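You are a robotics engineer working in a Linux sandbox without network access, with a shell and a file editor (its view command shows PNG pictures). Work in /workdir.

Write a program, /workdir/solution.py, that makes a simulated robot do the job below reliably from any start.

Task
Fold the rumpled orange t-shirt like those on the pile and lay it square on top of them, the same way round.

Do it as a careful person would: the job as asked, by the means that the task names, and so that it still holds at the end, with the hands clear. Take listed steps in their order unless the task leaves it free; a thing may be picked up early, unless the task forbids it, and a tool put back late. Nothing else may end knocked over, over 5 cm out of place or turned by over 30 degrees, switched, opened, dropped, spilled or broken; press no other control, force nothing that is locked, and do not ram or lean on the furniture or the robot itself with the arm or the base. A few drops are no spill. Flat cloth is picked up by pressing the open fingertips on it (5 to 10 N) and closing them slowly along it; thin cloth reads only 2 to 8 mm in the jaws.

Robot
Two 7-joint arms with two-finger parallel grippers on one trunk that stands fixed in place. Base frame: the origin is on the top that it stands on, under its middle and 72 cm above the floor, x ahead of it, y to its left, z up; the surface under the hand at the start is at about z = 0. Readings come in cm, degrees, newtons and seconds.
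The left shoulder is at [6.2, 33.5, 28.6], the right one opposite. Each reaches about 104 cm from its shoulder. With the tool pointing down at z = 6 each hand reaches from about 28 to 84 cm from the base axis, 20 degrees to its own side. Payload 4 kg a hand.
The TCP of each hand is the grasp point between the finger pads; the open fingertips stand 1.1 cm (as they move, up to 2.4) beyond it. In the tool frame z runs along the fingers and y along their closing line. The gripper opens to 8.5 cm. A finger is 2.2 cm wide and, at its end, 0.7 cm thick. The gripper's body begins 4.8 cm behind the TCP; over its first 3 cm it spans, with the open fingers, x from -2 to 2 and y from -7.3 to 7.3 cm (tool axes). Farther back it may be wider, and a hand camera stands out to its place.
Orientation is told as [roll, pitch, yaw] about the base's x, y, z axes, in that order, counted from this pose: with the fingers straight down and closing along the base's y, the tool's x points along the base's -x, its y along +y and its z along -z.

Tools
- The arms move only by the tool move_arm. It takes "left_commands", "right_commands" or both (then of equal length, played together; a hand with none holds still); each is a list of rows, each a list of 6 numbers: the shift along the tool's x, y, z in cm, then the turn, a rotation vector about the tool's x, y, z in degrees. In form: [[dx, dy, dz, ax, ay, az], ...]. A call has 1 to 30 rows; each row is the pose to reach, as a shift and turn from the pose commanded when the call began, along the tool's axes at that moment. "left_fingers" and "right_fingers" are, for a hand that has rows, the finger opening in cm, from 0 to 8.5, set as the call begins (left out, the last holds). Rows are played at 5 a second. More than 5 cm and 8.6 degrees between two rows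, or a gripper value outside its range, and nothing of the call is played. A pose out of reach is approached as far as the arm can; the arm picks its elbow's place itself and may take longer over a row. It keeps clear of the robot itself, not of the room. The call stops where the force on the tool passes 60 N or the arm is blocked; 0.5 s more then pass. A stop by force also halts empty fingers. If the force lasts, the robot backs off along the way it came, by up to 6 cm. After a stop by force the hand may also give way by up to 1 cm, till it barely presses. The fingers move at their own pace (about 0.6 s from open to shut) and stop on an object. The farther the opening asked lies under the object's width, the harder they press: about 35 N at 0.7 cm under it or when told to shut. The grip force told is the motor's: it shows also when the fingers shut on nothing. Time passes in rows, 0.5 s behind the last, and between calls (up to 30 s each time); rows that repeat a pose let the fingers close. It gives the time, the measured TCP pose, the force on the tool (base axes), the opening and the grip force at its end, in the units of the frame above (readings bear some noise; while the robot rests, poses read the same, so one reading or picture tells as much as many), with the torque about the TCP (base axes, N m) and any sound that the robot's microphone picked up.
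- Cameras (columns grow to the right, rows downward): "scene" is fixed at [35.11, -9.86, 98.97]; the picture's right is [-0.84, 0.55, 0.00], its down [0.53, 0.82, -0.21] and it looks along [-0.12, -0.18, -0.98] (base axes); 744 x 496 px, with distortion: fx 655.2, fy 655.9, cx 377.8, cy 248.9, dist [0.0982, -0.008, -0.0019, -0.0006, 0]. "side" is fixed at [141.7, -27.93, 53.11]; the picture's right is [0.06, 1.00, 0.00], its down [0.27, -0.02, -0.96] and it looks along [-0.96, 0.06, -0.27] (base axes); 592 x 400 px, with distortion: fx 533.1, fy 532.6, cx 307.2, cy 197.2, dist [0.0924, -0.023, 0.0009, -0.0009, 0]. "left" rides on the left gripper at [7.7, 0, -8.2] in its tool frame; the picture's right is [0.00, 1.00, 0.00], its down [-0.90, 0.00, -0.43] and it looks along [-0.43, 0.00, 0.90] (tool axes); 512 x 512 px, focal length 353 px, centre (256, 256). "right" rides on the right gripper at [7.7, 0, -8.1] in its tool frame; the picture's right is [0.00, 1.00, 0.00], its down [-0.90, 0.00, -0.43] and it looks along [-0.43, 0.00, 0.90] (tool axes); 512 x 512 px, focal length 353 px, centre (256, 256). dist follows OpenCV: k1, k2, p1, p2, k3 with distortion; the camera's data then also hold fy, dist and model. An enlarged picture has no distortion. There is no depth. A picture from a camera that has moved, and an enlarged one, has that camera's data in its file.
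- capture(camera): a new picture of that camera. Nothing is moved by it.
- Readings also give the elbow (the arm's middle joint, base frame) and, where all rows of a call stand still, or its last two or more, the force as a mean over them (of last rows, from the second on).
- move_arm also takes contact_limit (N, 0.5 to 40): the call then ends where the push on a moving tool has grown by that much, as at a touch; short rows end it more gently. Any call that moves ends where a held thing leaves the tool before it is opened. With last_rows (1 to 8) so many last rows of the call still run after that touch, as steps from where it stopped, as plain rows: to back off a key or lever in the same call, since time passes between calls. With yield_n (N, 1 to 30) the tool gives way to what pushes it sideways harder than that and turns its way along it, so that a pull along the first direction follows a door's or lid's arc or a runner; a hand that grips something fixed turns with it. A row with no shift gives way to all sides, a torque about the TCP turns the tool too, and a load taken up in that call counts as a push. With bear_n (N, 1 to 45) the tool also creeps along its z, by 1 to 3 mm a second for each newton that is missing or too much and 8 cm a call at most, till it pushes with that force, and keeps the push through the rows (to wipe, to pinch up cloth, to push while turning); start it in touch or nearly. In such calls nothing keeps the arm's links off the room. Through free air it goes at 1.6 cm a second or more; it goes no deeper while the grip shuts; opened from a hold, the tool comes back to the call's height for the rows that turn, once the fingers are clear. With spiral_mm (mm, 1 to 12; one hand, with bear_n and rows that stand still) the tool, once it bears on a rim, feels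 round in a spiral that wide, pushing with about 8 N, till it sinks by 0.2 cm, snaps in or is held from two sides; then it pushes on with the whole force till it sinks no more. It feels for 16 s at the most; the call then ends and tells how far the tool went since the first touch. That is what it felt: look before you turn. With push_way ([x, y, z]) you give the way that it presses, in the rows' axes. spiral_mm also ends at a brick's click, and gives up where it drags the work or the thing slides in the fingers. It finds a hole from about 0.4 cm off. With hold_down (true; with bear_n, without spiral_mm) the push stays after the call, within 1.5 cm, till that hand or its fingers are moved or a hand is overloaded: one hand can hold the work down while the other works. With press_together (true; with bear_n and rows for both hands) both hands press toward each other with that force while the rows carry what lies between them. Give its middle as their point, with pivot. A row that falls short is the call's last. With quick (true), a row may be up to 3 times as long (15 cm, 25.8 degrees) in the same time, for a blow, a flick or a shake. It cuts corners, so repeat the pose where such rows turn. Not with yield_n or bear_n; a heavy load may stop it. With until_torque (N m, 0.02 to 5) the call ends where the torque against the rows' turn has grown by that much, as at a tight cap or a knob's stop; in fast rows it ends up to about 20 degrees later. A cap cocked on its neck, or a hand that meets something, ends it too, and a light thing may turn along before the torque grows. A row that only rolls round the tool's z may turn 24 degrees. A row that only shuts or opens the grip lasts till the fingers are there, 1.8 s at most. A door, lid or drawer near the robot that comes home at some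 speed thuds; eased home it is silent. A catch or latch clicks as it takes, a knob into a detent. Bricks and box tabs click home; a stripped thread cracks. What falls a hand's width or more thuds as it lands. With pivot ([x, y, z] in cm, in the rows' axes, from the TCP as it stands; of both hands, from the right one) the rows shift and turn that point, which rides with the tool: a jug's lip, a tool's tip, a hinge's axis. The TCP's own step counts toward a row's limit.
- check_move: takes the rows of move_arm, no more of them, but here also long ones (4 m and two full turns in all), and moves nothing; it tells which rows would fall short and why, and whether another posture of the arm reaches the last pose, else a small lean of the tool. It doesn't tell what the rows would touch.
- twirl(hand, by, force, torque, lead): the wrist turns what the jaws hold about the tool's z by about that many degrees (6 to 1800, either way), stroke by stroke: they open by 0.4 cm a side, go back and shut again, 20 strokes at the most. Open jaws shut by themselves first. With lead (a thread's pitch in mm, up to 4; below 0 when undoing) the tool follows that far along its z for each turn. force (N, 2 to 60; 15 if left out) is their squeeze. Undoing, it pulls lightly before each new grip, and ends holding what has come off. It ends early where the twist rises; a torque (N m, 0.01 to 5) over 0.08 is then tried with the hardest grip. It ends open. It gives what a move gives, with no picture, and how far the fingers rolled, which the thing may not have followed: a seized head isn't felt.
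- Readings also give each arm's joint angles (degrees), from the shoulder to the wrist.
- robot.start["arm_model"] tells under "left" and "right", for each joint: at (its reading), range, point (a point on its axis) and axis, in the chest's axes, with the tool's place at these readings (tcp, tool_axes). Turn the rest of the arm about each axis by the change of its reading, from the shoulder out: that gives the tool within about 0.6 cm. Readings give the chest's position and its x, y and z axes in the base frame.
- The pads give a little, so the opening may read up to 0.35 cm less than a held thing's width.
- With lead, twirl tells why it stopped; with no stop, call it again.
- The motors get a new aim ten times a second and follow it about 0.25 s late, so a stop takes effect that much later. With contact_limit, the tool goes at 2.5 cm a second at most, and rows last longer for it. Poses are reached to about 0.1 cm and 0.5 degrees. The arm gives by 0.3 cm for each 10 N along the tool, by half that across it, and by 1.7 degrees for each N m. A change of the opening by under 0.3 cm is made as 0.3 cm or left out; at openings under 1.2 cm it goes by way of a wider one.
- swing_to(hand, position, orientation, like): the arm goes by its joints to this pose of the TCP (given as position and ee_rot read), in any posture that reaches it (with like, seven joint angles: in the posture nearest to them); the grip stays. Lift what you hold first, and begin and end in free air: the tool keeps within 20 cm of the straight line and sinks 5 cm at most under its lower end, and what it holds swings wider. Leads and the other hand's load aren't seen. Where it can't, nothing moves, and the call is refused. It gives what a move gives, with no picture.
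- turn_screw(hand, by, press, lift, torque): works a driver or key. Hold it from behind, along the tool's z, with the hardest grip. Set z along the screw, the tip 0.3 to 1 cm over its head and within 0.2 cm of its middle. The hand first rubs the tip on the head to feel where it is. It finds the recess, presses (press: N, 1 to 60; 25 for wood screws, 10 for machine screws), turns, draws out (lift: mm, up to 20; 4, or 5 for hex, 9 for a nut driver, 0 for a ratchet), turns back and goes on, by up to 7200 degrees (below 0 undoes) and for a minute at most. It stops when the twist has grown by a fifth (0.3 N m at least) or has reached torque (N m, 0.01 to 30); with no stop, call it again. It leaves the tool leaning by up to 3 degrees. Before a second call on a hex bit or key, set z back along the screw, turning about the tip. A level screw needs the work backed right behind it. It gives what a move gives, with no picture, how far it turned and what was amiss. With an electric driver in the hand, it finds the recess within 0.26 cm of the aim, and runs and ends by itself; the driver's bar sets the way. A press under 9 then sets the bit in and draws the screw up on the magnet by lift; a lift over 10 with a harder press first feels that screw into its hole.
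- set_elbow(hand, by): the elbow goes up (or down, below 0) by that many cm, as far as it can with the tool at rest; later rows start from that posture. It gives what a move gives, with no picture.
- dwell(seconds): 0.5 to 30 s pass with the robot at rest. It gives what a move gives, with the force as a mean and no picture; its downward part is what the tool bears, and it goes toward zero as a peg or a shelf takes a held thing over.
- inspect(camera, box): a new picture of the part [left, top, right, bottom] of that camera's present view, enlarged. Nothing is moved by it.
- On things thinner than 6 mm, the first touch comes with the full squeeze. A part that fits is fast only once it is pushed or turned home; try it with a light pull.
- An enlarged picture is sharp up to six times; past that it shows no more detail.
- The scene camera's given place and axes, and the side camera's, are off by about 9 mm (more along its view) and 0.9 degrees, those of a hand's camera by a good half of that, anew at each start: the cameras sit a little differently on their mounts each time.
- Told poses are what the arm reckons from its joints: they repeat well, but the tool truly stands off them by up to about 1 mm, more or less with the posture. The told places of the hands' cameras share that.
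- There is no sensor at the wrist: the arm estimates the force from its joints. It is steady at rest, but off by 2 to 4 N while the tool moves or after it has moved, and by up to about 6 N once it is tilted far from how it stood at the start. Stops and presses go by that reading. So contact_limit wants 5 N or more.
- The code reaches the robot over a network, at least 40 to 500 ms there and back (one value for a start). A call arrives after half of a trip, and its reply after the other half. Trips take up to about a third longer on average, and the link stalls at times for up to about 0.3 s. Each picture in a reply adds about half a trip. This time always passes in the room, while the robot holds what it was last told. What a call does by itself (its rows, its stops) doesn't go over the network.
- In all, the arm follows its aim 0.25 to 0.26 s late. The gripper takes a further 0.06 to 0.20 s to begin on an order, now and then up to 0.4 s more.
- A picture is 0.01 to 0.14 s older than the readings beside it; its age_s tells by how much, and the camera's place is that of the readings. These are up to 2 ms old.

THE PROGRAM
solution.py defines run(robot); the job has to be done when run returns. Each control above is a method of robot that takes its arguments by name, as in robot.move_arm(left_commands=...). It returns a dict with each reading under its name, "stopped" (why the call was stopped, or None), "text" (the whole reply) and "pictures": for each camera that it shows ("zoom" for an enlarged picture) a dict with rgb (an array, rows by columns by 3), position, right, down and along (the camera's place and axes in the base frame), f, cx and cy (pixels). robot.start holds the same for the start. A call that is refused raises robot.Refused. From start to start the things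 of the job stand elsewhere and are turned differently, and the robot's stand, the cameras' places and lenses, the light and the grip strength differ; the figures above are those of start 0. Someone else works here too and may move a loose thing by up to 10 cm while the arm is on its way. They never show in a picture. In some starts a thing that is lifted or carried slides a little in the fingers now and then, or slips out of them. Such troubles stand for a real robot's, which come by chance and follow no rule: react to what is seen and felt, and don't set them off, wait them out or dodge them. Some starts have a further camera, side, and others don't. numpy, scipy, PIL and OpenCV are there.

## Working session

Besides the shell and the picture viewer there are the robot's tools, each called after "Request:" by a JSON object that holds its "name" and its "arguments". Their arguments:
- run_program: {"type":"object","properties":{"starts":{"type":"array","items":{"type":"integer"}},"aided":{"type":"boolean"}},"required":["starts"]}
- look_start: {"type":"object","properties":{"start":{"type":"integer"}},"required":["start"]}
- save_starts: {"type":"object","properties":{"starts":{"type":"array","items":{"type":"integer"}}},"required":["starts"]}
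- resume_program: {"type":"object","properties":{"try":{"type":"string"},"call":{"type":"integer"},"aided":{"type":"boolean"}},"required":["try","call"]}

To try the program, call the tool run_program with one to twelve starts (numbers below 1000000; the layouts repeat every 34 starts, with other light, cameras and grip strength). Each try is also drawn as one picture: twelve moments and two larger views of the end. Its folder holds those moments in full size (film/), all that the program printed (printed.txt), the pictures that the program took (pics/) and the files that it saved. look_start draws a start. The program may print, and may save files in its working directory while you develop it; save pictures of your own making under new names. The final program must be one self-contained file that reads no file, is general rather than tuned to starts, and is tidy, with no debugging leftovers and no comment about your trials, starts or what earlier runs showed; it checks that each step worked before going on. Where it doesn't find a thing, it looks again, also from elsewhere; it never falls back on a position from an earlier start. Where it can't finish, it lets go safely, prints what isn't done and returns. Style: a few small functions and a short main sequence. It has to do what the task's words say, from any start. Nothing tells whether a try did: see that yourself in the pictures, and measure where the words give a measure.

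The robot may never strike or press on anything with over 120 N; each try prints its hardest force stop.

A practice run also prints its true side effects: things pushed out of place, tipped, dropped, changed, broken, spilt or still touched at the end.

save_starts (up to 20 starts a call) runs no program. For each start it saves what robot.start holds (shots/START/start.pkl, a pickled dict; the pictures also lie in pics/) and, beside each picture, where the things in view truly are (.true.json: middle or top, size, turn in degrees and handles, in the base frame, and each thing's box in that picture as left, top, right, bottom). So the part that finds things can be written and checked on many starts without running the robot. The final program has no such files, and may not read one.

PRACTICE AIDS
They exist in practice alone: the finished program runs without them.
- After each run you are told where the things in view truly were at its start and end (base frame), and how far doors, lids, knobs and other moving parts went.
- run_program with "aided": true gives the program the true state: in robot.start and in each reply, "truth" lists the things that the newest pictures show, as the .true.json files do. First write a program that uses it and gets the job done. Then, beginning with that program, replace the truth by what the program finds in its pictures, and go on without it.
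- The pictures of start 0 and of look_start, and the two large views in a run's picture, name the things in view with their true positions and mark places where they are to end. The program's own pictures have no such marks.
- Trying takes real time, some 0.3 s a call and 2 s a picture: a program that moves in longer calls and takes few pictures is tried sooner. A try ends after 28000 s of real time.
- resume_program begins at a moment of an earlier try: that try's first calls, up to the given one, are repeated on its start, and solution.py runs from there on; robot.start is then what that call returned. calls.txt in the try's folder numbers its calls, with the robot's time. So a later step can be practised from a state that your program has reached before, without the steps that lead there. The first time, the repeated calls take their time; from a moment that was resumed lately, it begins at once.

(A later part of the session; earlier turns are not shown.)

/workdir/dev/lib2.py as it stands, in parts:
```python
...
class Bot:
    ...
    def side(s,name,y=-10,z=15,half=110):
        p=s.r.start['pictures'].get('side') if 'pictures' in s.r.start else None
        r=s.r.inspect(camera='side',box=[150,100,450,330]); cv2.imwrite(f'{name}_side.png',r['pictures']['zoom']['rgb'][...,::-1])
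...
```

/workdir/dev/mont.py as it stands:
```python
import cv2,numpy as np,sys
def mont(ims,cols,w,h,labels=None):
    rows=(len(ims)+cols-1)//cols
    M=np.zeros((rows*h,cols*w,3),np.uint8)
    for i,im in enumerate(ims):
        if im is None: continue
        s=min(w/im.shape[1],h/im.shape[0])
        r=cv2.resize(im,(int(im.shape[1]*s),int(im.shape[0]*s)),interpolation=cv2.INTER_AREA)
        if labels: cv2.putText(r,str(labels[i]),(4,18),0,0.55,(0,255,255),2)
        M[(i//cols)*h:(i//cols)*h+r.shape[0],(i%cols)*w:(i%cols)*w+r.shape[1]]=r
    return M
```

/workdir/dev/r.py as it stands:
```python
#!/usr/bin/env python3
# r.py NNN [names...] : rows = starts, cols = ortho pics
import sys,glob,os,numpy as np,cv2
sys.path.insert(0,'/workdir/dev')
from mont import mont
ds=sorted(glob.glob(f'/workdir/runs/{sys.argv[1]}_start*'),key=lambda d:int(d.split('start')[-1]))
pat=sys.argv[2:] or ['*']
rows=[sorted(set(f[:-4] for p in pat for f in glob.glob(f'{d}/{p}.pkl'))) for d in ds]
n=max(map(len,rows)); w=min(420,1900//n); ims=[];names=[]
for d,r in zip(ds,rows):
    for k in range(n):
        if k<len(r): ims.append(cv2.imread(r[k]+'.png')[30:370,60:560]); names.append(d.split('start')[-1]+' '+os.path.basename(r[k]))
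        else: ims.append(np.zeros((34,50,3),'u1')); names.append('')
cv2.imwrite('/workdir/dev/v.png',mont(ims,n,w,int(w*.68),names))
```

View /workdir/dev/v.png

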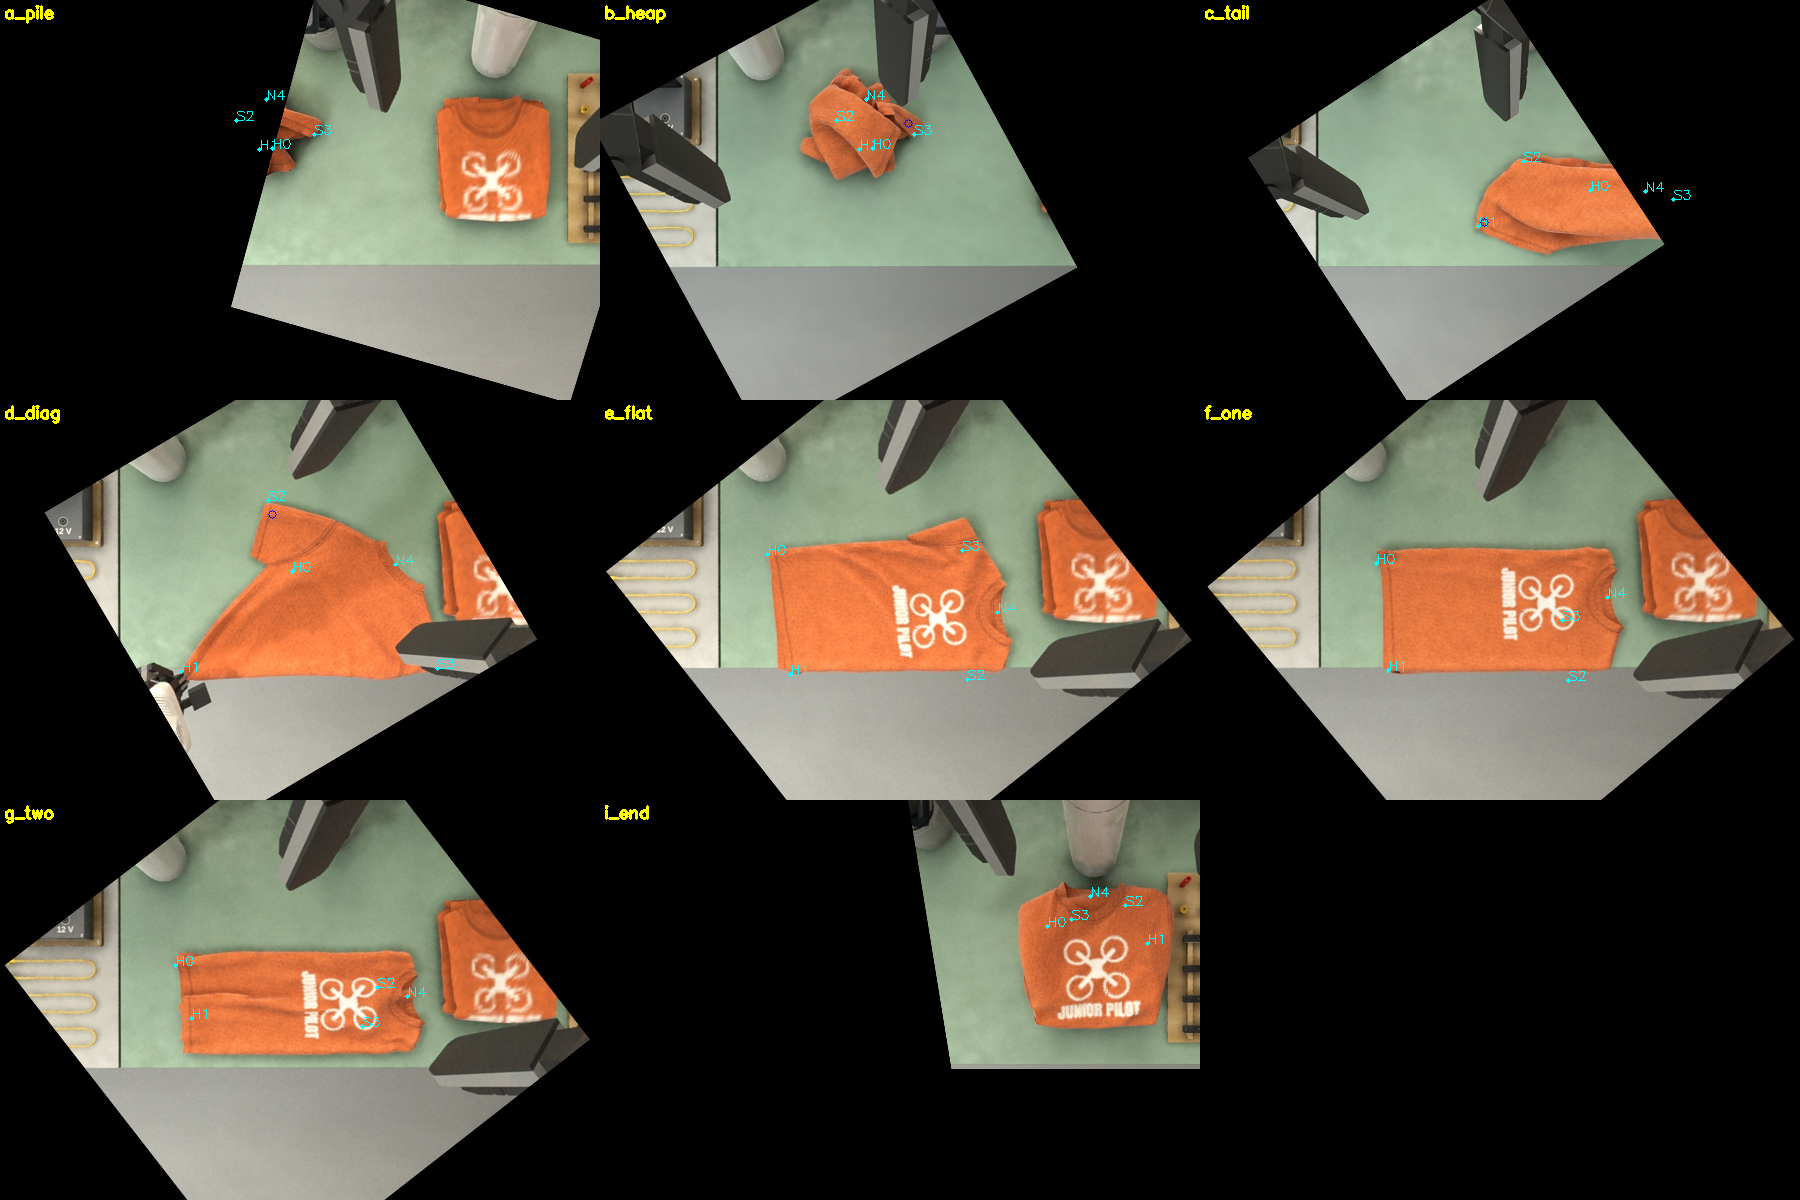

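```bash
cd /workdir; python3 dev/r.py 007 'c_*' 'd_*' 'e_*' 'f_*'; cp dev/v.png dev/v1.png; python3 dev/r.py 010 'b_*' 'c_*' 'd_*' 'e_*'; cp dev/v.png dev/v2.png; cat runs/010_start1/log.txt | cut -c1-200
```

```text
home right [ 45.  -25.   35.  179.8  -0.1   0.1] [10.5, 11.9, -1.1, 85.0, 0.1, 83.1, -11.7] 7.2
home left [ 45.   25.   35.1 179.8   0.3   0.1] [11.6, 11.6, 0.2, 85.4, 0.1, 82.8, -11.2] 15.8
  mv l [ 29.9  25.9  39.4 163.9  23.   -6.9] err 0.16 F [0.7, -1.3, -2.0] w 8.52 n 5 t 18.2(+2.4) real 4  [ 13 -27  -1 114  -1  68   2]
  mv r [ 31.  -19.7  39.2 208.6  22.4  12.1] err 0.11 F [-1.3, -1.8, -0.4] w 8.52 n 5 t 18.2(+2.4) real 4  [ 15 -23  -6 113  -5  64   8]
a_pile [[24.6, -10.6, 3.5], [24.8, -13.1, 0.1], [19.0, -17.7, 0.1], [21.8, -2.1, 1.1]] [14.9, -11.7, 0.2] 0.17 9.2
pile 28.0 33.00000000000001 xe 48.400000000000006
b_heap [[24.6, -10.6, 3.5], [24.8, -13.1, 0.1], [19.0, -17.7, 0.1], [21.8, -2.1, 1.1]] [14.9, -11.7, 0.2] 0.17 9.2
  mv r [ 29.8 -64.   42.  127.8  -0.    0.2] err 0.17 F [1.2, -0.4, 0.4] w 8.52 n 11 t 21.8(+3.6) real 3  [-18  12  46  74  -9  96  10]
  mv l [19.6 -3.2  3.3 97.3 -0.2  0.2] err 0.18 F [0.5, -1.4, -0.3] w 4.04 n 12 t 24.9(+3.1) real 7  [ 49  40 -28 116  35  31 -20]
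  mv l [19.7 -3.2  2.4 97.5  0.2 -0.1] err 0.92 F [-0.1, 0.9, 6.9] w 4.08 n 4 t 26.3(+1.4) real 15  [ 50  41 -26 117  37  29 -22]
  mv l [19.8 -3.2  2.6 97.5  0.  -0.3] err 0.10 F [0.1, -0.9, 5.4] w 0.4 n 4 t 28.2(+1.9) real 23  [ 49  41 -27 117  36  30 -21]
  mv l [34.9 28.8 30.9 97.2 -0.1  0.5] err 0.25 F [-1.5, -1.5, -0.5] w 0.4 n 29 t 35.4(+7.2) real 76  [-19   0 -27 106   0  73  74]
  mv r [ 32.2 -15.8  31.3 213.2  21.4  14.1] err 0.04 F [-0.5, -0.3, 2.2] w 8.52 n 12 t 38.6(+3.2) real 26  [ 20 -16  -8 124  -5  46   7]
c_tail [[33.1, 13.0, 0.2], [40.2, -9.2, 0.2], [27.4, -0.2, 0.1], [34.9, 29.7, 28.3]] [33.4, 24.1, 5.8] 0.29 30.9
  mv r [ 39.5  -8.2   3.2 296.8  -0.2  -0.3] err 0.20 F [-0.3, 0.3, 1.4] w 3.0 n 13 t 42.4(+3.8) real 26  [ 27  39 -13 111  16  31  64]
  mv r [ 39.6  -8.2   2.6 296.8  -0.1  -0.3] err 0.68 F [-0.3, -0.6, 5.1] w 3.0 n 4 t 43.8(+1.4) real 12  [ 27  40 -13 111  17  30  64]
  mv r [ 39.5  -8.2   2.7 296.8  -0.2  -0.3] err 0.07 F [0.2, -1.4, 1.1] w 0.29 n 4 t 50.1(+6.3) real 52  [ 27  40 -13 111  17  30  64]
span 46.72018086437595
  mv l [49.  22.   9.  90.3  0.1  0.5] err 0.03 F [-1.4, -0.8, -0.8] w 0.4 n 24 t 55.6(+5.5) real 49  [ -6  38 -31 103  27  45  50]
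  mv r [ 49.  -28.    4.9 289.9  -0.2  -0.2] err 0.12 F [0.7, 0.5, -0.7] w 0.33 n 24 t 55.6(+5.5) real 49  [  2  38  -6 107   7  34  96]
  mv l [49.  22.  19.  90.4  0.3  0.5] err 0.06 F [-0.5, -0.7, -1.0] w 4.97 n 6 t 58.0(+2.4) real 16  [ -9  29 -36  96  20  60  56]
  mv l [ 28.4  -3.9  39.4 120.5  12.9 -22. ] err 0.24 F [-0.7, -1.4, -1.8] w 8.52 n 9 t 61.2(+3.2) real 21  [  6  -1 -50  96  -2  58   3]
d_diag [[29.3, -6.6, 0.8], [49.2, -28.8, 2.1], [15.2, -11.3, 0.5], [48.6, 22.4, -6.9]] [27.9, 14.0, 0.2] 0.64 3.7
  mv l [ 17.7 -10.7   3.3 150.9  -0.1  -0.3] err 0.30 F [0.3, -0.3, -2.9] w 2.96 n 9 t 64.8(+3.6) real 21  [ 60  43 -22 104  25  36 -68]
  mv l [ 17.8 -10.7   2.6 150.9  -0.1  -0.3] err 0.75 F [-0.1, 1.8, 10.0] w 3.0 n 4 t 66.3(+1.5) real 12  [ 60  44 -21 104  26  35 -68]
  mv l [ 17.8 -10.8   2.7 150.9  -0.2  -0.4] err 0.18 F [0.7, -1.3, 5.6] w 0.4 n 4 t 72.6(+6.3) real 53  [ 60  44 -21 104  25  35 -68]
gap 35.70717294886281
  mv l [47.7  8.5 17.5 82.6 -0.6  0.6] err 0.41 F [-0.1, -1.2, -1.4] w 0.36 n 30 t 79.3(+6.7) real 115  [  7  37 -38  88  24  64  46]
  mv r [ 43.4 -27.1   9.4 221.4  -0.4   0. ] err 0.09 F [-0.5, 0.3, -0.8] w 0.29 n 30 t 79.3(+6.7) real 115  [  6  27  -3 116   2  36  30]
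  mv l [61.   8.4  4.  75.  -0.5 -0.1] err 0.15 F [-0.4, -0.8, -0.4] w 0.36 n 5 t 81.0(+1.7) real 21  [  8  60 -33  68  32  61  60]
  mv r [ 52.  -27.1   4.  214.3   0.1  -0.2] err 0.08 F [-1.1, -0.4, -0.8] w 0.29 n 5 t 81.0(+1.7) real 21  [  7  41   0 102   0  36  26]
  mv l [61.   8.5 14.  75.  -0.4  0. ] err 0.04 F [0.5, -1.1, -2.3] w 5.01 n 6 t 84.2(+3.2) real 18  [  8  53 -35  63  29  72  63]
  mv r [ 52.  -27.   14.1 214.4   0.2  -0.1] err 0.06 F [-0.7, 0.7, 0.4] w 5.04 n 6 t 84.2(+3.2) real 18  [ 6 31 -1 97  1 51 26]
  mv r [ 30.1 -63.9  42.  128.1  -0.    0.2] err 0.17 F [1.9, 0.1, -1.1] w 8.52 n 12 t 88.0(+3.8) real 6  [-29  11  30  74  -5  96   6]
  mv l [ 33.9  -2.3  47.3 128.3  15.9 -20.1] err 0.04 F [0.4, -0.5, -1.3] w 8.52 n 12 t 88.0(+3.8) real 6  [ 11   2 -41  79   2  72  -1]
e_flat [[25.8, -31.5, 0.2], [49.9, -27.0, -9.3], [50.9, 8.5, -15.9], [25.0, 7.4, 0.1]] [37.5, 14.5, 0.2] 0.69 2.7
  mv l [27.1 10.7  3.2 93.8 -0.1 -0. ] err 0.15 F [1.2, -1.2, -1.9] w 3.04 n 21 t 93.2(+5.2) real 7  [ 29  34 -22 131  37  20   2]
  mv r [ 29.8 -29.    3.  273.4   0.4 -15.4] err 0.22 F [2.1, -1.5, 1.8] w 3.0 n 21 t 93.2(+5.2) real 7  [ 26  32   0 140  46  19  20]
  mv l [27.2 10.7  2.6 93.8  0.1 -0.1] err 0.66 F [-0.6, 1.1, 8.0] w 3.08 n 4 t 94.6(+1.4) real 9  [ 31  34 -20 132  38  18   1]
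  mv r [ 29.9 -29.1   2.8 273.5   0.7 -15.3] err 0.26 F [1.6, 1.2, 4.5] w 3.0 n 4 t 94.6(+1.4) real 9  [ 27  33   0 140  47  18  19]
  mv l [27.2 10.6  2.6 93.7  0.3 -0.3] err 0.18 F [-0.2, -0.4, 5.2] w 0.33 n 4 t 97.3(+2.7) real 26  [ 31  34 -19 132  38  18   1]
  mv r [ 29.8 -29.2   2.9 273.4   0.8 -15.2] err 0.15 F [2.4, 1.0, 3.0] w 0.33 n 4 t 97.3(+2.7) real 26  [ 27  32   0 140  47  18  19]
L 39.85322320716356
  mv l [53.5 14.1 29.7 90.1  0.1  0.1] err 0.35 F [0.2, -2.4, -2.2] w 0.33 n 14 t 101.5(+4.2) real 34  [  0  34 -41  69  22  84  51]
  mv r [ 53.4 -27.8  30.  269.9  -0.  -15.1] err 0.07 F [0.9, 1.0, 1.7] w 0.33 n 14 t 101.5(+4.2) real 34  [  6  27 -14  75  20  84  66]
  mv l [25.4 13.2  3.4 90.1  0.2  0.1] err 0.21 F [2.8, 0.0, -1.0] w 0.33 n 12 t 105.5(+4.0) real 30  [ 30  31 -20 137  41  16   2]
  mv r [ 25.3 -27.3   3.3 270.   -4.6 -16.4] err 0.21 F [2.6, -1.3, 2.3] w 0.33 n 12 t 105.5(+4.0) real 30  [ 30  32  -4 140  35  23  21]
  mv l [25.3 13.2 13.3 90.1  0.3  0.1] err 0.09 F [0.6, 0.3, -2.0] w 3.0 n 6 t 107.8(+2.3) real 18  [ 10  17 -43 130  20  38  21]
  mv r [ 25.3 -27.1  13.3 269.7  -4.7 -16.7] err 0.16 F [3.3, -0.3, 0.2] w 3.04 n 6 t 107.8(+2.3) real 18  [ 22  14 -13 134  19  47  38]
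  mv r [ 30.2 -64.   42.  128.2  -0.2  -0.1] err 0.17 F [0.3, 0.8, 1.0] w 8.52 n 18 t 112.9(+5.1) real 10  [-26  11  33  74  -6  95   7]
  mv l [ 35.5  -2.3  47.3 129.9  16.1 -19.4] err 0.30 F [0.6, -0.4, -2.5] w 8.52 n 18 t 112.9(+5.1) real 10  [  8   4 -45  78   4  73  -3]
f_one [[27.8, -29.7, 0.2], [49.0, -27.4, -4.0], [51.1, 8.8, -12.9], [39.1, 7.6, 0.7]] [34.5, 16.4, 0.2] 0.64 2.7
  mv l [45.4 12.8  3.2 90.1 -0.3 -0.3] err 0.25 F [-0.5, 0.1, -1.6] w 2.96 n 20 t 118.6(+5.7) real 10  [  6  45 -31 105  35  38  31]
  mv r [ 45.4 -26.3   3.3 269.8   0.1  -0.1] err 0.13 F [-0.8, -3.1, 0.3] w 3.08 n 20 t 118.6(+5.7) real 10  [  6  37  -4 115   6  27  74]
  mv l [45.5 12.7  2.6 90.1 -0.1 -0.3] err 0.60 F [-1.1, 1.0, 7.7] w 3.0 n 4 t 120.1(+1.5) real 11  [  6  46 -30 106  36  37  30]
  mv r [ 45.5 -26.3   2.5 269.8   0.1  -0.1] err 0.79 F [-1.0, -1.5, 6.8] w 3.08 n 4 t 120.1(+1.5) real 11  [  6  38  -4 115   6  26  74]
  mv l [45.5 12.7  2.6 89.8  0.2 -0.5] err 0.15 F [0.6, -0.9, 3.8] w 0.36 n 4 t 126.3(+6.2) real 82  [  6  45 -30 106  36  37  31]
  mv r [ 45.6 -26.3   2.6 269.8   0.2   0.1] err 0.12 F [0.3, -1.8, 4.8] w 0.33 n 4 t 126.3(+6.2) real 82  [  6  38  -4 115   6  26  74]
  mv l [44.5 13.4  3.  89.8 -0.3 -0.3] err 0.26 F [-1.5, -1.4, 2.4] w 0.4 n 13 t 129.6(+3.3) real 44  [  6  44 -30 108  35  37  31]
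  mv r [ 44.5 -26.7   3.  269.8  -0.2   0. ] err 0.17 F [1.3, -0.8, 1.9] w 0.33 n 13 t 129.6(+3.3) real 44  [  5  37  -5 116   7  26  73]
  mv l [44.5 13.4 12.8 89.8 -0.1 -0.3] err 0.18 F [0.4, 0.2, -1.5] w 3.0 n 6 t 133.1(+3.5) real 17  [  0  35 -39 103  27  51  37]
  mv r [ 44.5 -26.7  13.  269.8   0.    0. ] err 0.12 F [0.9, -1.3, -0.6] w 3.0 n 6 t 133.1(+3.5) real 17  [  2  25  -8 112   5  43  75]
  mv r [ 30.  -64.   41.9 128.2   0.3   0.1] err 0.12 F [-0.9, -2.0, 1.3] w 8.52 n 18 t 138.2(+5.1) real 6  [-29  11  30  74  -5  95   6]
  mv l [ 33.3  -2.3  47.3 127.8  15.7 -20.4] err 0.03 F [0.4, -0.2, -3.0] w 8.52 n 18 t 138.2(+5.1) real 6  [  5   1 -47  80   1  72  -1]
g_two [[28.0, -30.0, 0.2], [38.7, -26.6, 1.1], [32.5, 10.6, 0.8], [40.2, 7.5, 0.6]] [34.2, 16.5, 0.9] 0.51 3.0
  mv l [ 43.1  -6.5   3.8 180.2  -0.    0.4] err 0.17 F [-1.6, -0.1, -1.4] w 3.0 n 17 t 143.3(+5.1) real 11  [ 33  51 -24  84  25  49 -66]
  mv r [ 26.8  -6.8   3.9 179.8  -0.1  -0.2] err 0.11 F [-0.7, -1.5, -0.8] w 2.96 n 17 t 143.3(+5.1) real 11  [ 40  33 -15 126  22  22 -73]
  mv l [ 43.1  -6.6   2.8 180.2   0.1   0.3] err 1.01 F [-0.5, 1.6, 4.9] w 3.0 n 4 t 144.8(+1.5) real 10  [ 33  52 -23  84  25  48 -66]
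  mv r [ 26.7  -6.8   2.9 179.8  -0.1  -0.2] err 0.99 F [0.8, -0.4, 1.8] w 2.96 n 4 t 144.8(+1.5) real 10  [ 41  34 -13 126  22  20 -74]
  mv l [ 43.2  -6.7   2.8 180.1   0.3   0. ] err 0.15 F [-0.3, -2.2, 4.0] w 0.23 n 4 t 151.0(+6.2) real 40  [ 33  52 -23  84  25  48 -66]
  mv r [ 26.8  -6.7   3.1 179.8  -0.1   0. ] err 0.06 F [-1.1, -1.3, 1.4] w 0.23 n 4 t 151.0(+6.2) real 40  [ 41  34 -14 127  22  20 -74]
  mv l [ 43.4  -6.7  32.8 180.1   0.1   0.2] err 0.24 F [-0.2, 0.1, -1.3] w 0.23 n 7 t 153.1(+2.1) real 15  [ 33  36 -28  55  16  91 -57]
  mv r [ 26.5  -6.7  33.  179.8   0.    0.2] err 0.04 F [0.8, 0.5, 0.2] w 0.23 n 7 t 153.1(+2.1) real 15  [ 27   4 -26  98   2  77 -54]
  mv l [ 15.2  41.5  29.  269.8  -0.5   0.1] err 0.21 F [0.8, -1.9, -1.5] w 0.23 n 16 t 157.8(+4.7) real 25  [-18 -26  12 127   5  78 -61]
  mv r [ 14.9  24.5  28.9 269.7  -0.2  -0.1] err 0.10 F [0.9, -0.9, -1.6] w 0.23 n 16 t 157.8(+4.7) real 25  [ 64  45 -42  51  28  92  -6]
  mv l [ 38.5  41.5   8.2 270.8  -0.5   0.1] err 0.19 F [-0.7, -0.7, -1.9] w 0.23 n 8 t 161.6(+3.8) real 22  [-11  25   4 124  -3  30 -72]
  mv r [ 38.4  24.6   8.  270.4  -0.4  -0.2] err 0.10 F [-1.1, 0.1, 0.7] w 0.23 n 8 t 161.6(+3.8) real 22  [ 48  65 -37  47  34  75  14]
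  mv l [ 38.5  41.5  18.1 270.8  -0.5  -0. ] err 0.12 F [-0.1, -1.1, -2.6] w 3.04 n 6 t 165.3(+3.7) real 17  [ -9  13   5 116  -1  50 -74]
  mv r [ 38.5  24.5  17.8 270.4  -0.5  -0.2] err 0.19 F [-0.1, -2.0, 2.0] w 3.04 n 6 t 165.3(+3.7) real 17  [ 50  60 -38  38  32  88  17]
  mv r [ 40.1 -19.9  35.  200.1   0.   -0.1] err 0.17 F [0.1, 0.5, 0.8] w 8.52 n 12 t 169.2(+3.9) real 4  [ -4   9 -30  89   4  82  -6]
  mv l [ 24.5  33.   34.3 179.9  12.5   0.1] err 0.08 F [1.5, 1.2, -1.2] w 8.52 n 12 t 169.2(+3.9) real 4  [  5 -27   2 120   1  75  -3]
i_end [[20.4, 24.4, 4.4], [23.6, 44.4, 0.7], [16.0, 40.1, 4.1], [18.9, 29.3, 5.9]] [14.3, 33.1, 3.2] 0.35 7.6
```

View /workdir/dev/v1.png

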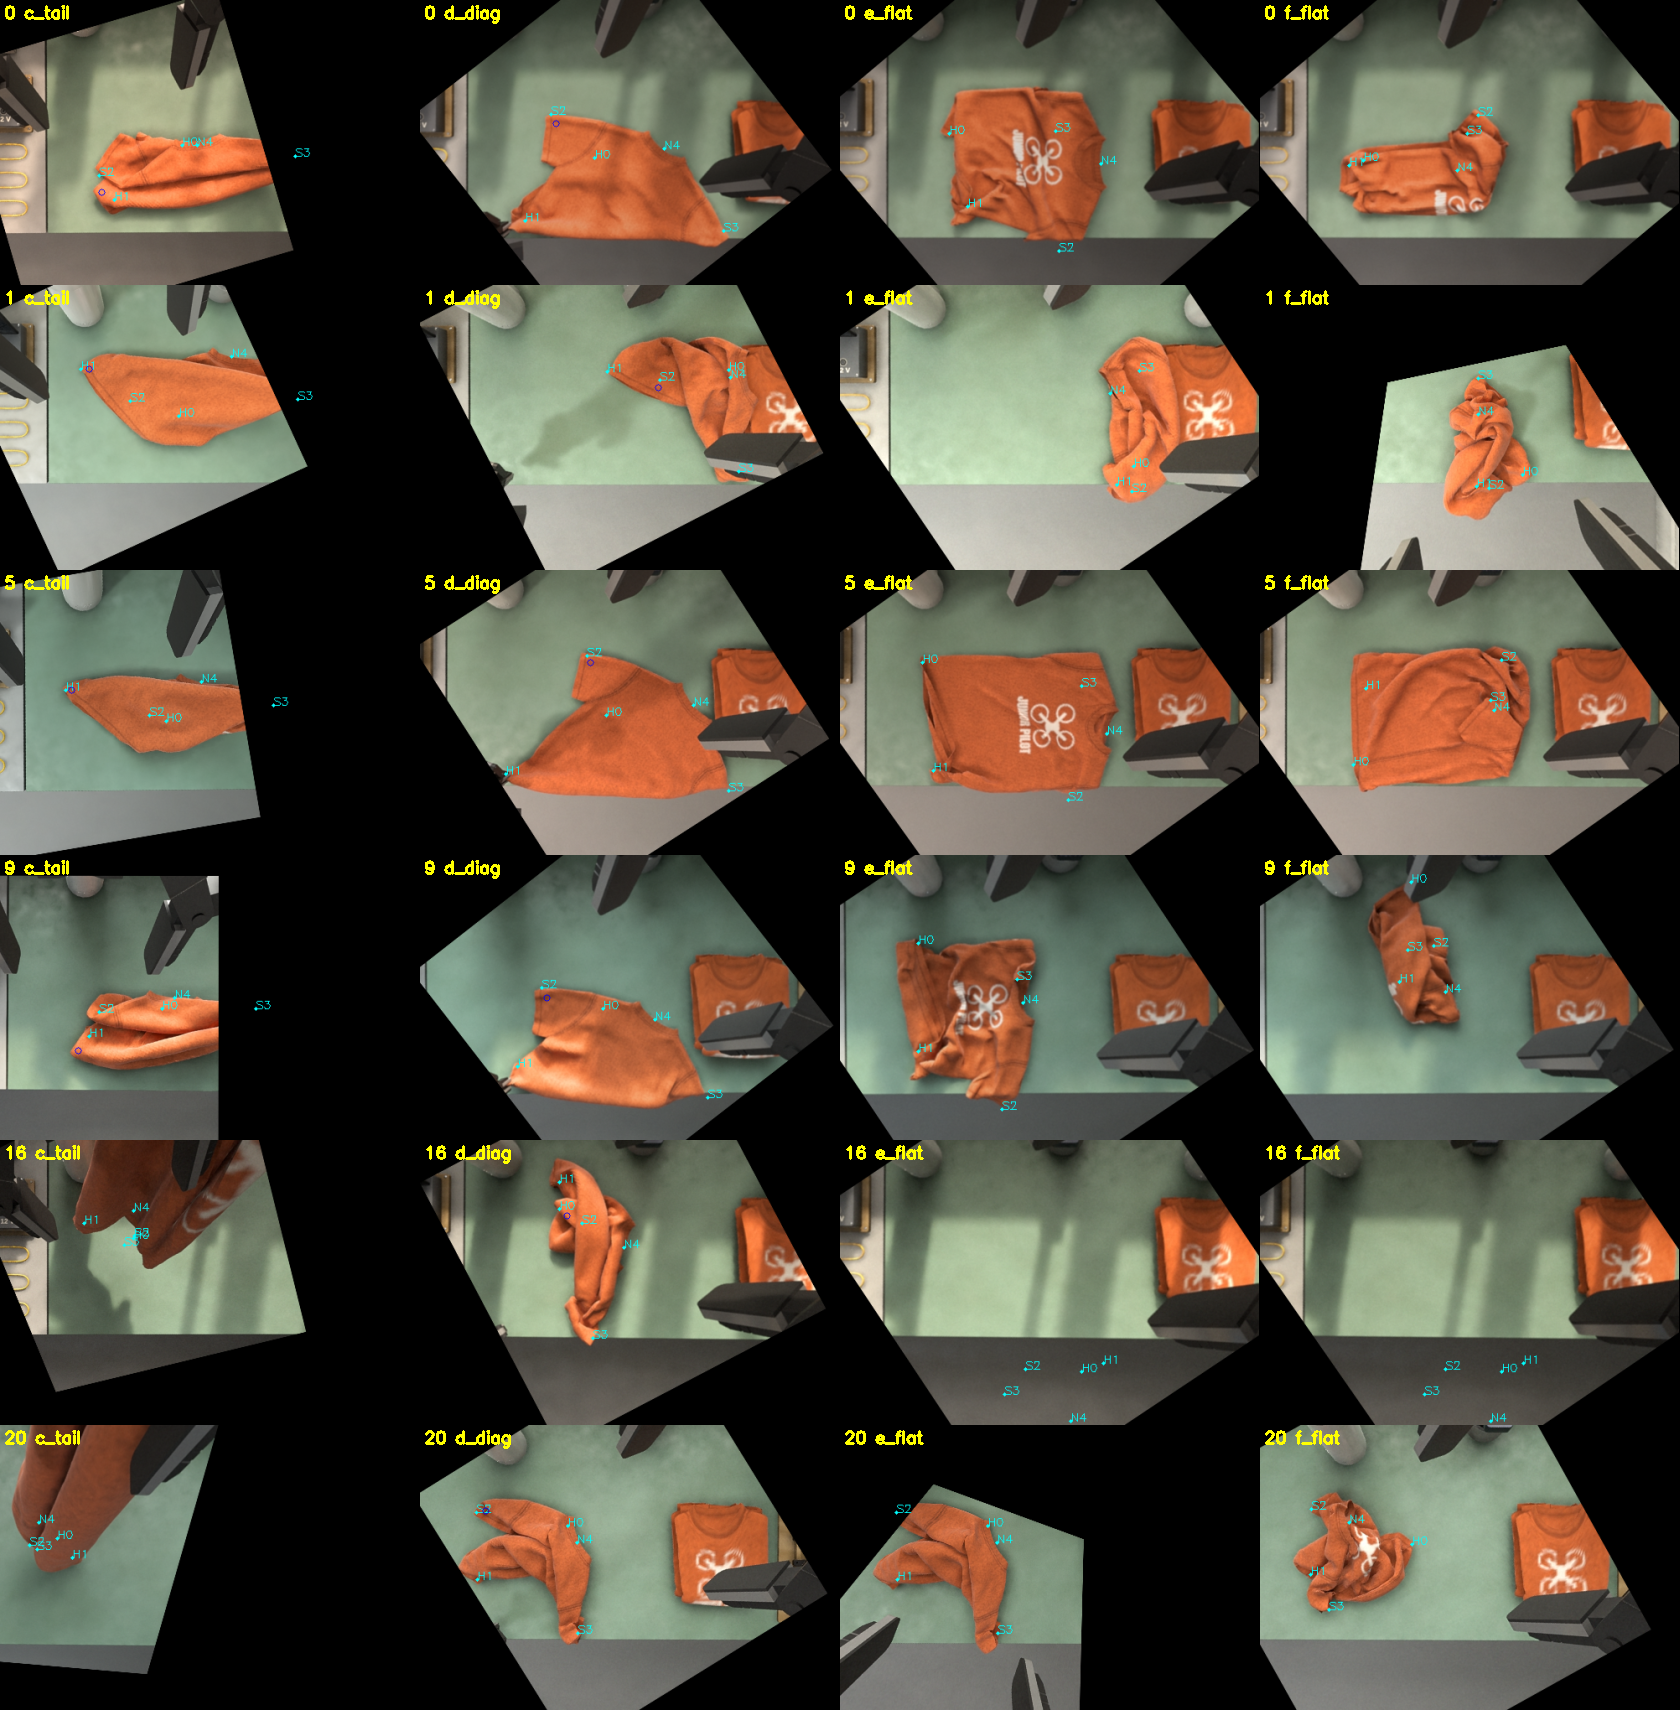

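View /workdir/dev/v2.png

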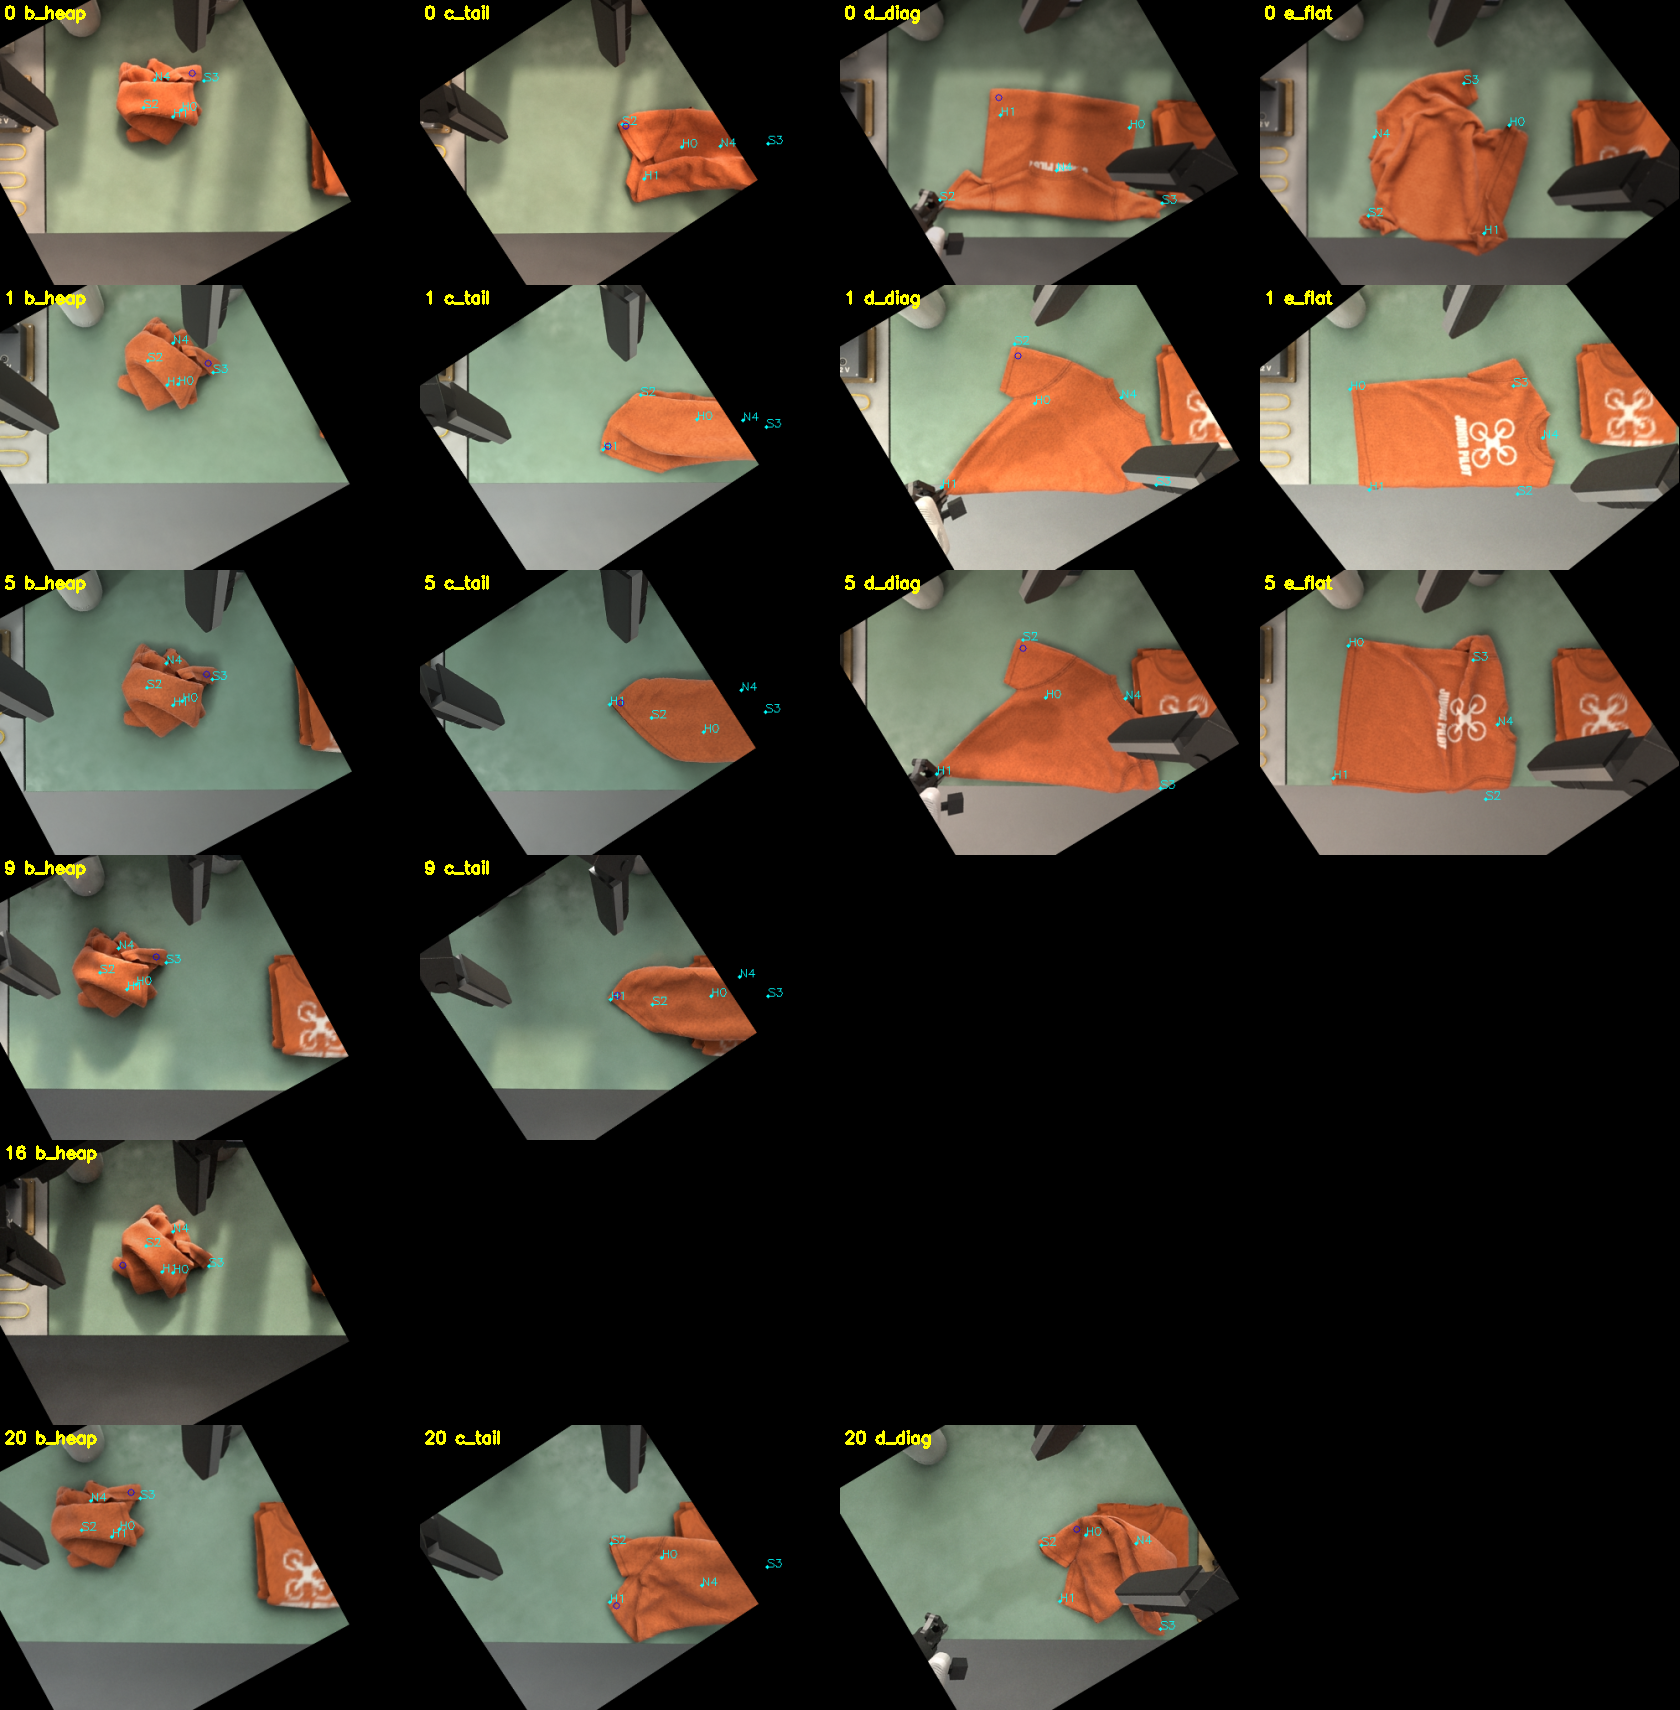

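```bash
cd /workdir
python3 - <<'E'
import pickle,glob,json,numpy as np
np.set_printoptions(precision=1,suppress=True,linewidth=200)
for k in range(34):
    try: s=pickle.load(open(f'shots/{k}/start.pkl','rb'))
    except Exception as e: print(k,'none'); continue
    T={}
    for f in glob.glob(f'shots/{k}/pics/*.true.json'):
        j=json.load(open(f)); j=j if isinstance(j,list) else j.get('things',j)
        for t in j: T[t['name']]=t
    if k==0: print({n:{a:b for a,b in t.items() if a!='box'} for n,t in T.items()})
    o=T['orange t-shirt']; c=np.array(o['own_corners'])
    p=[t for n,t in T.items() if 'fold' in n or 'pile' in n]
    print(k,np.array(s['left_position']),np.array(s['right_position']),'S3',c[3],'mid',o.get('middle',o.get('top')),[(t.get('middle',t.get('top')),t.get('turn')) for t in p])
E
cat dev/zoom.py; cat dev/mont.py
```

```text
{'orange t-shirt': {'name': 'orange t-shirt', 'centre': [26.2, -14.8, 3.3], 'corners': [[32.0, -6.4, 3.7], [17.9, -4.6, 1.2], [16.8, -22.9, 0.2], [35.4, -21.8, 0.9]], 'top_z': 9.2, 'own_corners': [[27.3, -9.8, 3.5], [28.9, -11.7, 0.1], [26.7, -18.8, 0.1], [20.3, -4.3, 1.1]], 'lies_open': 0.17, 'neck': [20.0, -16.1, 0.2]}, 'folded orange t-shirt': {'name': 'folded orange t-shirt', 'centre': [37.0, 32.3, 3.1], 'size': [21.5, 24.4, 2.1], 'yaw': 91.0, 'tilt': 0, 'foot_top_z': [2.1, 4.1]}}
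0 [54.3  2.3 31.3] [ 43.3 -49.5  29.3] S3 [20.3 -4.3  1.1] mid None [(None, None)]
1 [54.3 -0.5 29.1] [ 40.8 -56.1  35.6] S3 [21.8 -2.1  1.1] mid None []
2 [45.9 -2.4 37.2] [ 49.2 -44.4  33. ] S3 [24.6 -3.7  1.1] mid None []
3 [54.3  2.2 29.3] [ 44.7 -45.8  32.9] S3 [28.7 -2.   1.1] mid None [(None, None)]
4 [45.8 -4.  37.2] [ 49.5 -54.1  28. ] S3 [21.4 -5.2  1.1] mid None []
5 [45.9 -3.3 37.2] [ 42.1 -48.6  34.4] S3 [27.1 -2.3  1.1] mid None []
6 [45.9 -2.3 37.3] [ 34.4 -30.5  35.6] S3 [26.8 -7.7  1.1] mid None []
7 [46.   1.2 37.2] [ 42.7 -53.1  32.6] S3 [24.6  4.8  1.1] mid None []
8 [45.8 -4.3 37.2] [ 44.2 -60.9  29. ] S3 [14.7  4.2  1.1] mid None []
9 [45.6 -5.3 37.2] [ 47.3 -50.1  30.5] S3 [ 26.6 -13.4   1.1] mid None [(None, None)]
10 [54.1 -5.2 29.4] [ 40.4 -42.5  35.1] S3 [24.7 -5.9  1.1] mid None []
11 [45.5 -6.1 37.2] [ 43.5 -61.4  29.6] S3 [20.1 -9.7  1.1] mid None []
12 [45.7 -5.7 37.2] [ 37.4 -44.6  33.3] S3 [22.3 -2.9  1.1] mid None []
13 [54.4  1.2 31. ] [ 47.4 -39.   33.4] S3 [34.6 -4.3  1.1] mid None []
14 [45.8  4.2 36.1] [ 47.  -37.2  28.6] S3 [34.9 -2.8  1.1] mid None [(None, None)]
15 [45.9 -2.7 37.2] [ 46.1 -59.5  26.4] S3 [23.6  3.8  1.1] mid None []
16 [45.5 -6.8 37.2] [ 40.4 -47.4  37.1] S3 [31.  -3.1  1.1] mid None []
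17 [53.8 -8.  28.8] [ 47.7 -52.3  30.8] S3 [29.7 -8.5  1.1] mid None [(None, None)]
18 [53.5 -9.6 26.4] [ 35.6 -48.6  35.7] S3 [ 29.9 -15.4   1.1] mid None [(None, None)]
19 [45.5 -6.2 37.2] [ 40.7 -57.8  34.2] S3 [21.2 -2.4  1.1] mid None []
20 [45.3 -7.7 33.6] [ 42.5 -50.5  34.7] S3 [ 18.5 -19.5   1.1] mid None [(None, None)]
21 [46.  -0.3 37.3] [ 39.5 -41.9  31. ] S3 [27.9  4.6  1.1] mid None []
22 [54.2  3.1 30.4] [ 51.6 -42.8  30.4] S3 [28.1 -3.6  1.1] mid None [(None, None)]
23 [54.2 -2.9 30.7] [ 51.  -58.5  26.4] S3 [26.3  1.8  1.1] mid None []
24 [45.8  3.4 37.3] [ 41.2 -35.5  29.9] S3 [31.8  4.8  1.1] mid None []
25 [45.9  2.  37.2] [ 52.9 -51.5  27.1] S3 [22.2 -5.4  1.1] mid None []
26 [46.  -0.9 37.2] [ 40.8 -57.3  36.5] S3 [ 16.3 -19.7   1.1] mid None [(None, None)]
27 [54.1 -5.2 28.6] [ 38.7 -50.4  31.5] S3 [36.1 -7.3  1.1] mid None [(None, None)]
28 [36.9 -7.2 37.2] [ 40.5 -60.3  32.4] S3 [ 23.5 -11.3   1.1] mid None [(None, None)]
29 [46.  -1.2 37.2] [ 40.  -48.2  34.9] S3 [17.7 -2.2  1.1] mid None []
30 [45.9  2.9 37.3] [ 35.6 -29.1  36.8] S3 [26.4  4.   1.1] mid None []
31 [46.   1.1 37. ] [ 40.3 -36.5  30.7] S3 [24.1 -4.8  1.1] mid None []
32 [45.8 -4.  37.3] [ 35.8 -51.5  33.5] S3 [32.2 -8.   1.1] mid None []
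33 [54.3 -2.1 28.9] [ 40.4 -45.6  28.2] S3 [26.7  5.   1.1] mid None []
import sys,pickle,numpy as np,cv2,os
sys.path.insert(0,'/workdir/dev')
from mont import mont
def zoom(f,x0,x1,y0,y1,px=0.08,z=0.4,grid=True):
    pic,t=pickle.load(open(f,'rb'))
    X,Y=np.meshgrid(np.arange(x0,x1,px),np.arange(y0,y1,px),indexing='ij')
    d=np.dstack([X,Y,np.full_like(X,z)])-pic['position'];w=d@pic['along']
    im=cv2.remap(pic['rgb'],(pic['cx']-.5+pic['f']*(d@pic['right'])/w).astype('f4'),(pic['cy']-.5+pic['f']*(d@pic['down'])/w).astype('f4'),cv2.INTER_CUBIC)[...,::-1].copy()
    if grid:
      for x in range(int(np.ceil(x0/5))*5,int(x1),5):
        cv2.putText(im,str(x),(0,int((x-x0)/px)+4),0,.4,(255,255,255),1)
        for y in range(int(np.ceil(y0/5))*5,int(y1),5):
            cv2.circle(im,(int((y-y0)/px),int((x-x0)/px)),1,(255,255,255),-1)
      for y in range(int(np.ceil(y0/5))*5,int(y1),5): cv2.putText(im,str(y),(int((y-y0)/px)-8,im.shape[0]-4),0,.4,(255,255,255),1)
    if t:
        for c in t['own_corners']+[t['neck']]: cv2.circle(im,(int((c[1]-y0)/px),int((c[0]-x0)/px)),3,(255,255,0),-1)
    return im
import cv2,numpy as np,sys
def mont(ims,cols,w,h,labels=None):
    rows=(len(ims)+cols-1)//cols
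    M=np.zeros((rows*h,cols*w,3),np.uint8)
    for i,im in enumerate(ims):
        if im is None: continue
        s=min(w/im.shape[1],h/im.shape[0])
        r=cv2.resize(im,(int(im.shape[1]*s),int(im.shape[0]*s)),interpolation=cv2.INTER_AREA)
        if labels: cv2.putText(r,str(labels[i]),(4,18),0,0.55,(0,255,255),2)
        M[(i//cols)*h:(i//cols)*h+r.shape[0],(i%cols)*w:(i%cols)*w+r.shape[1]]=r
    return M
```

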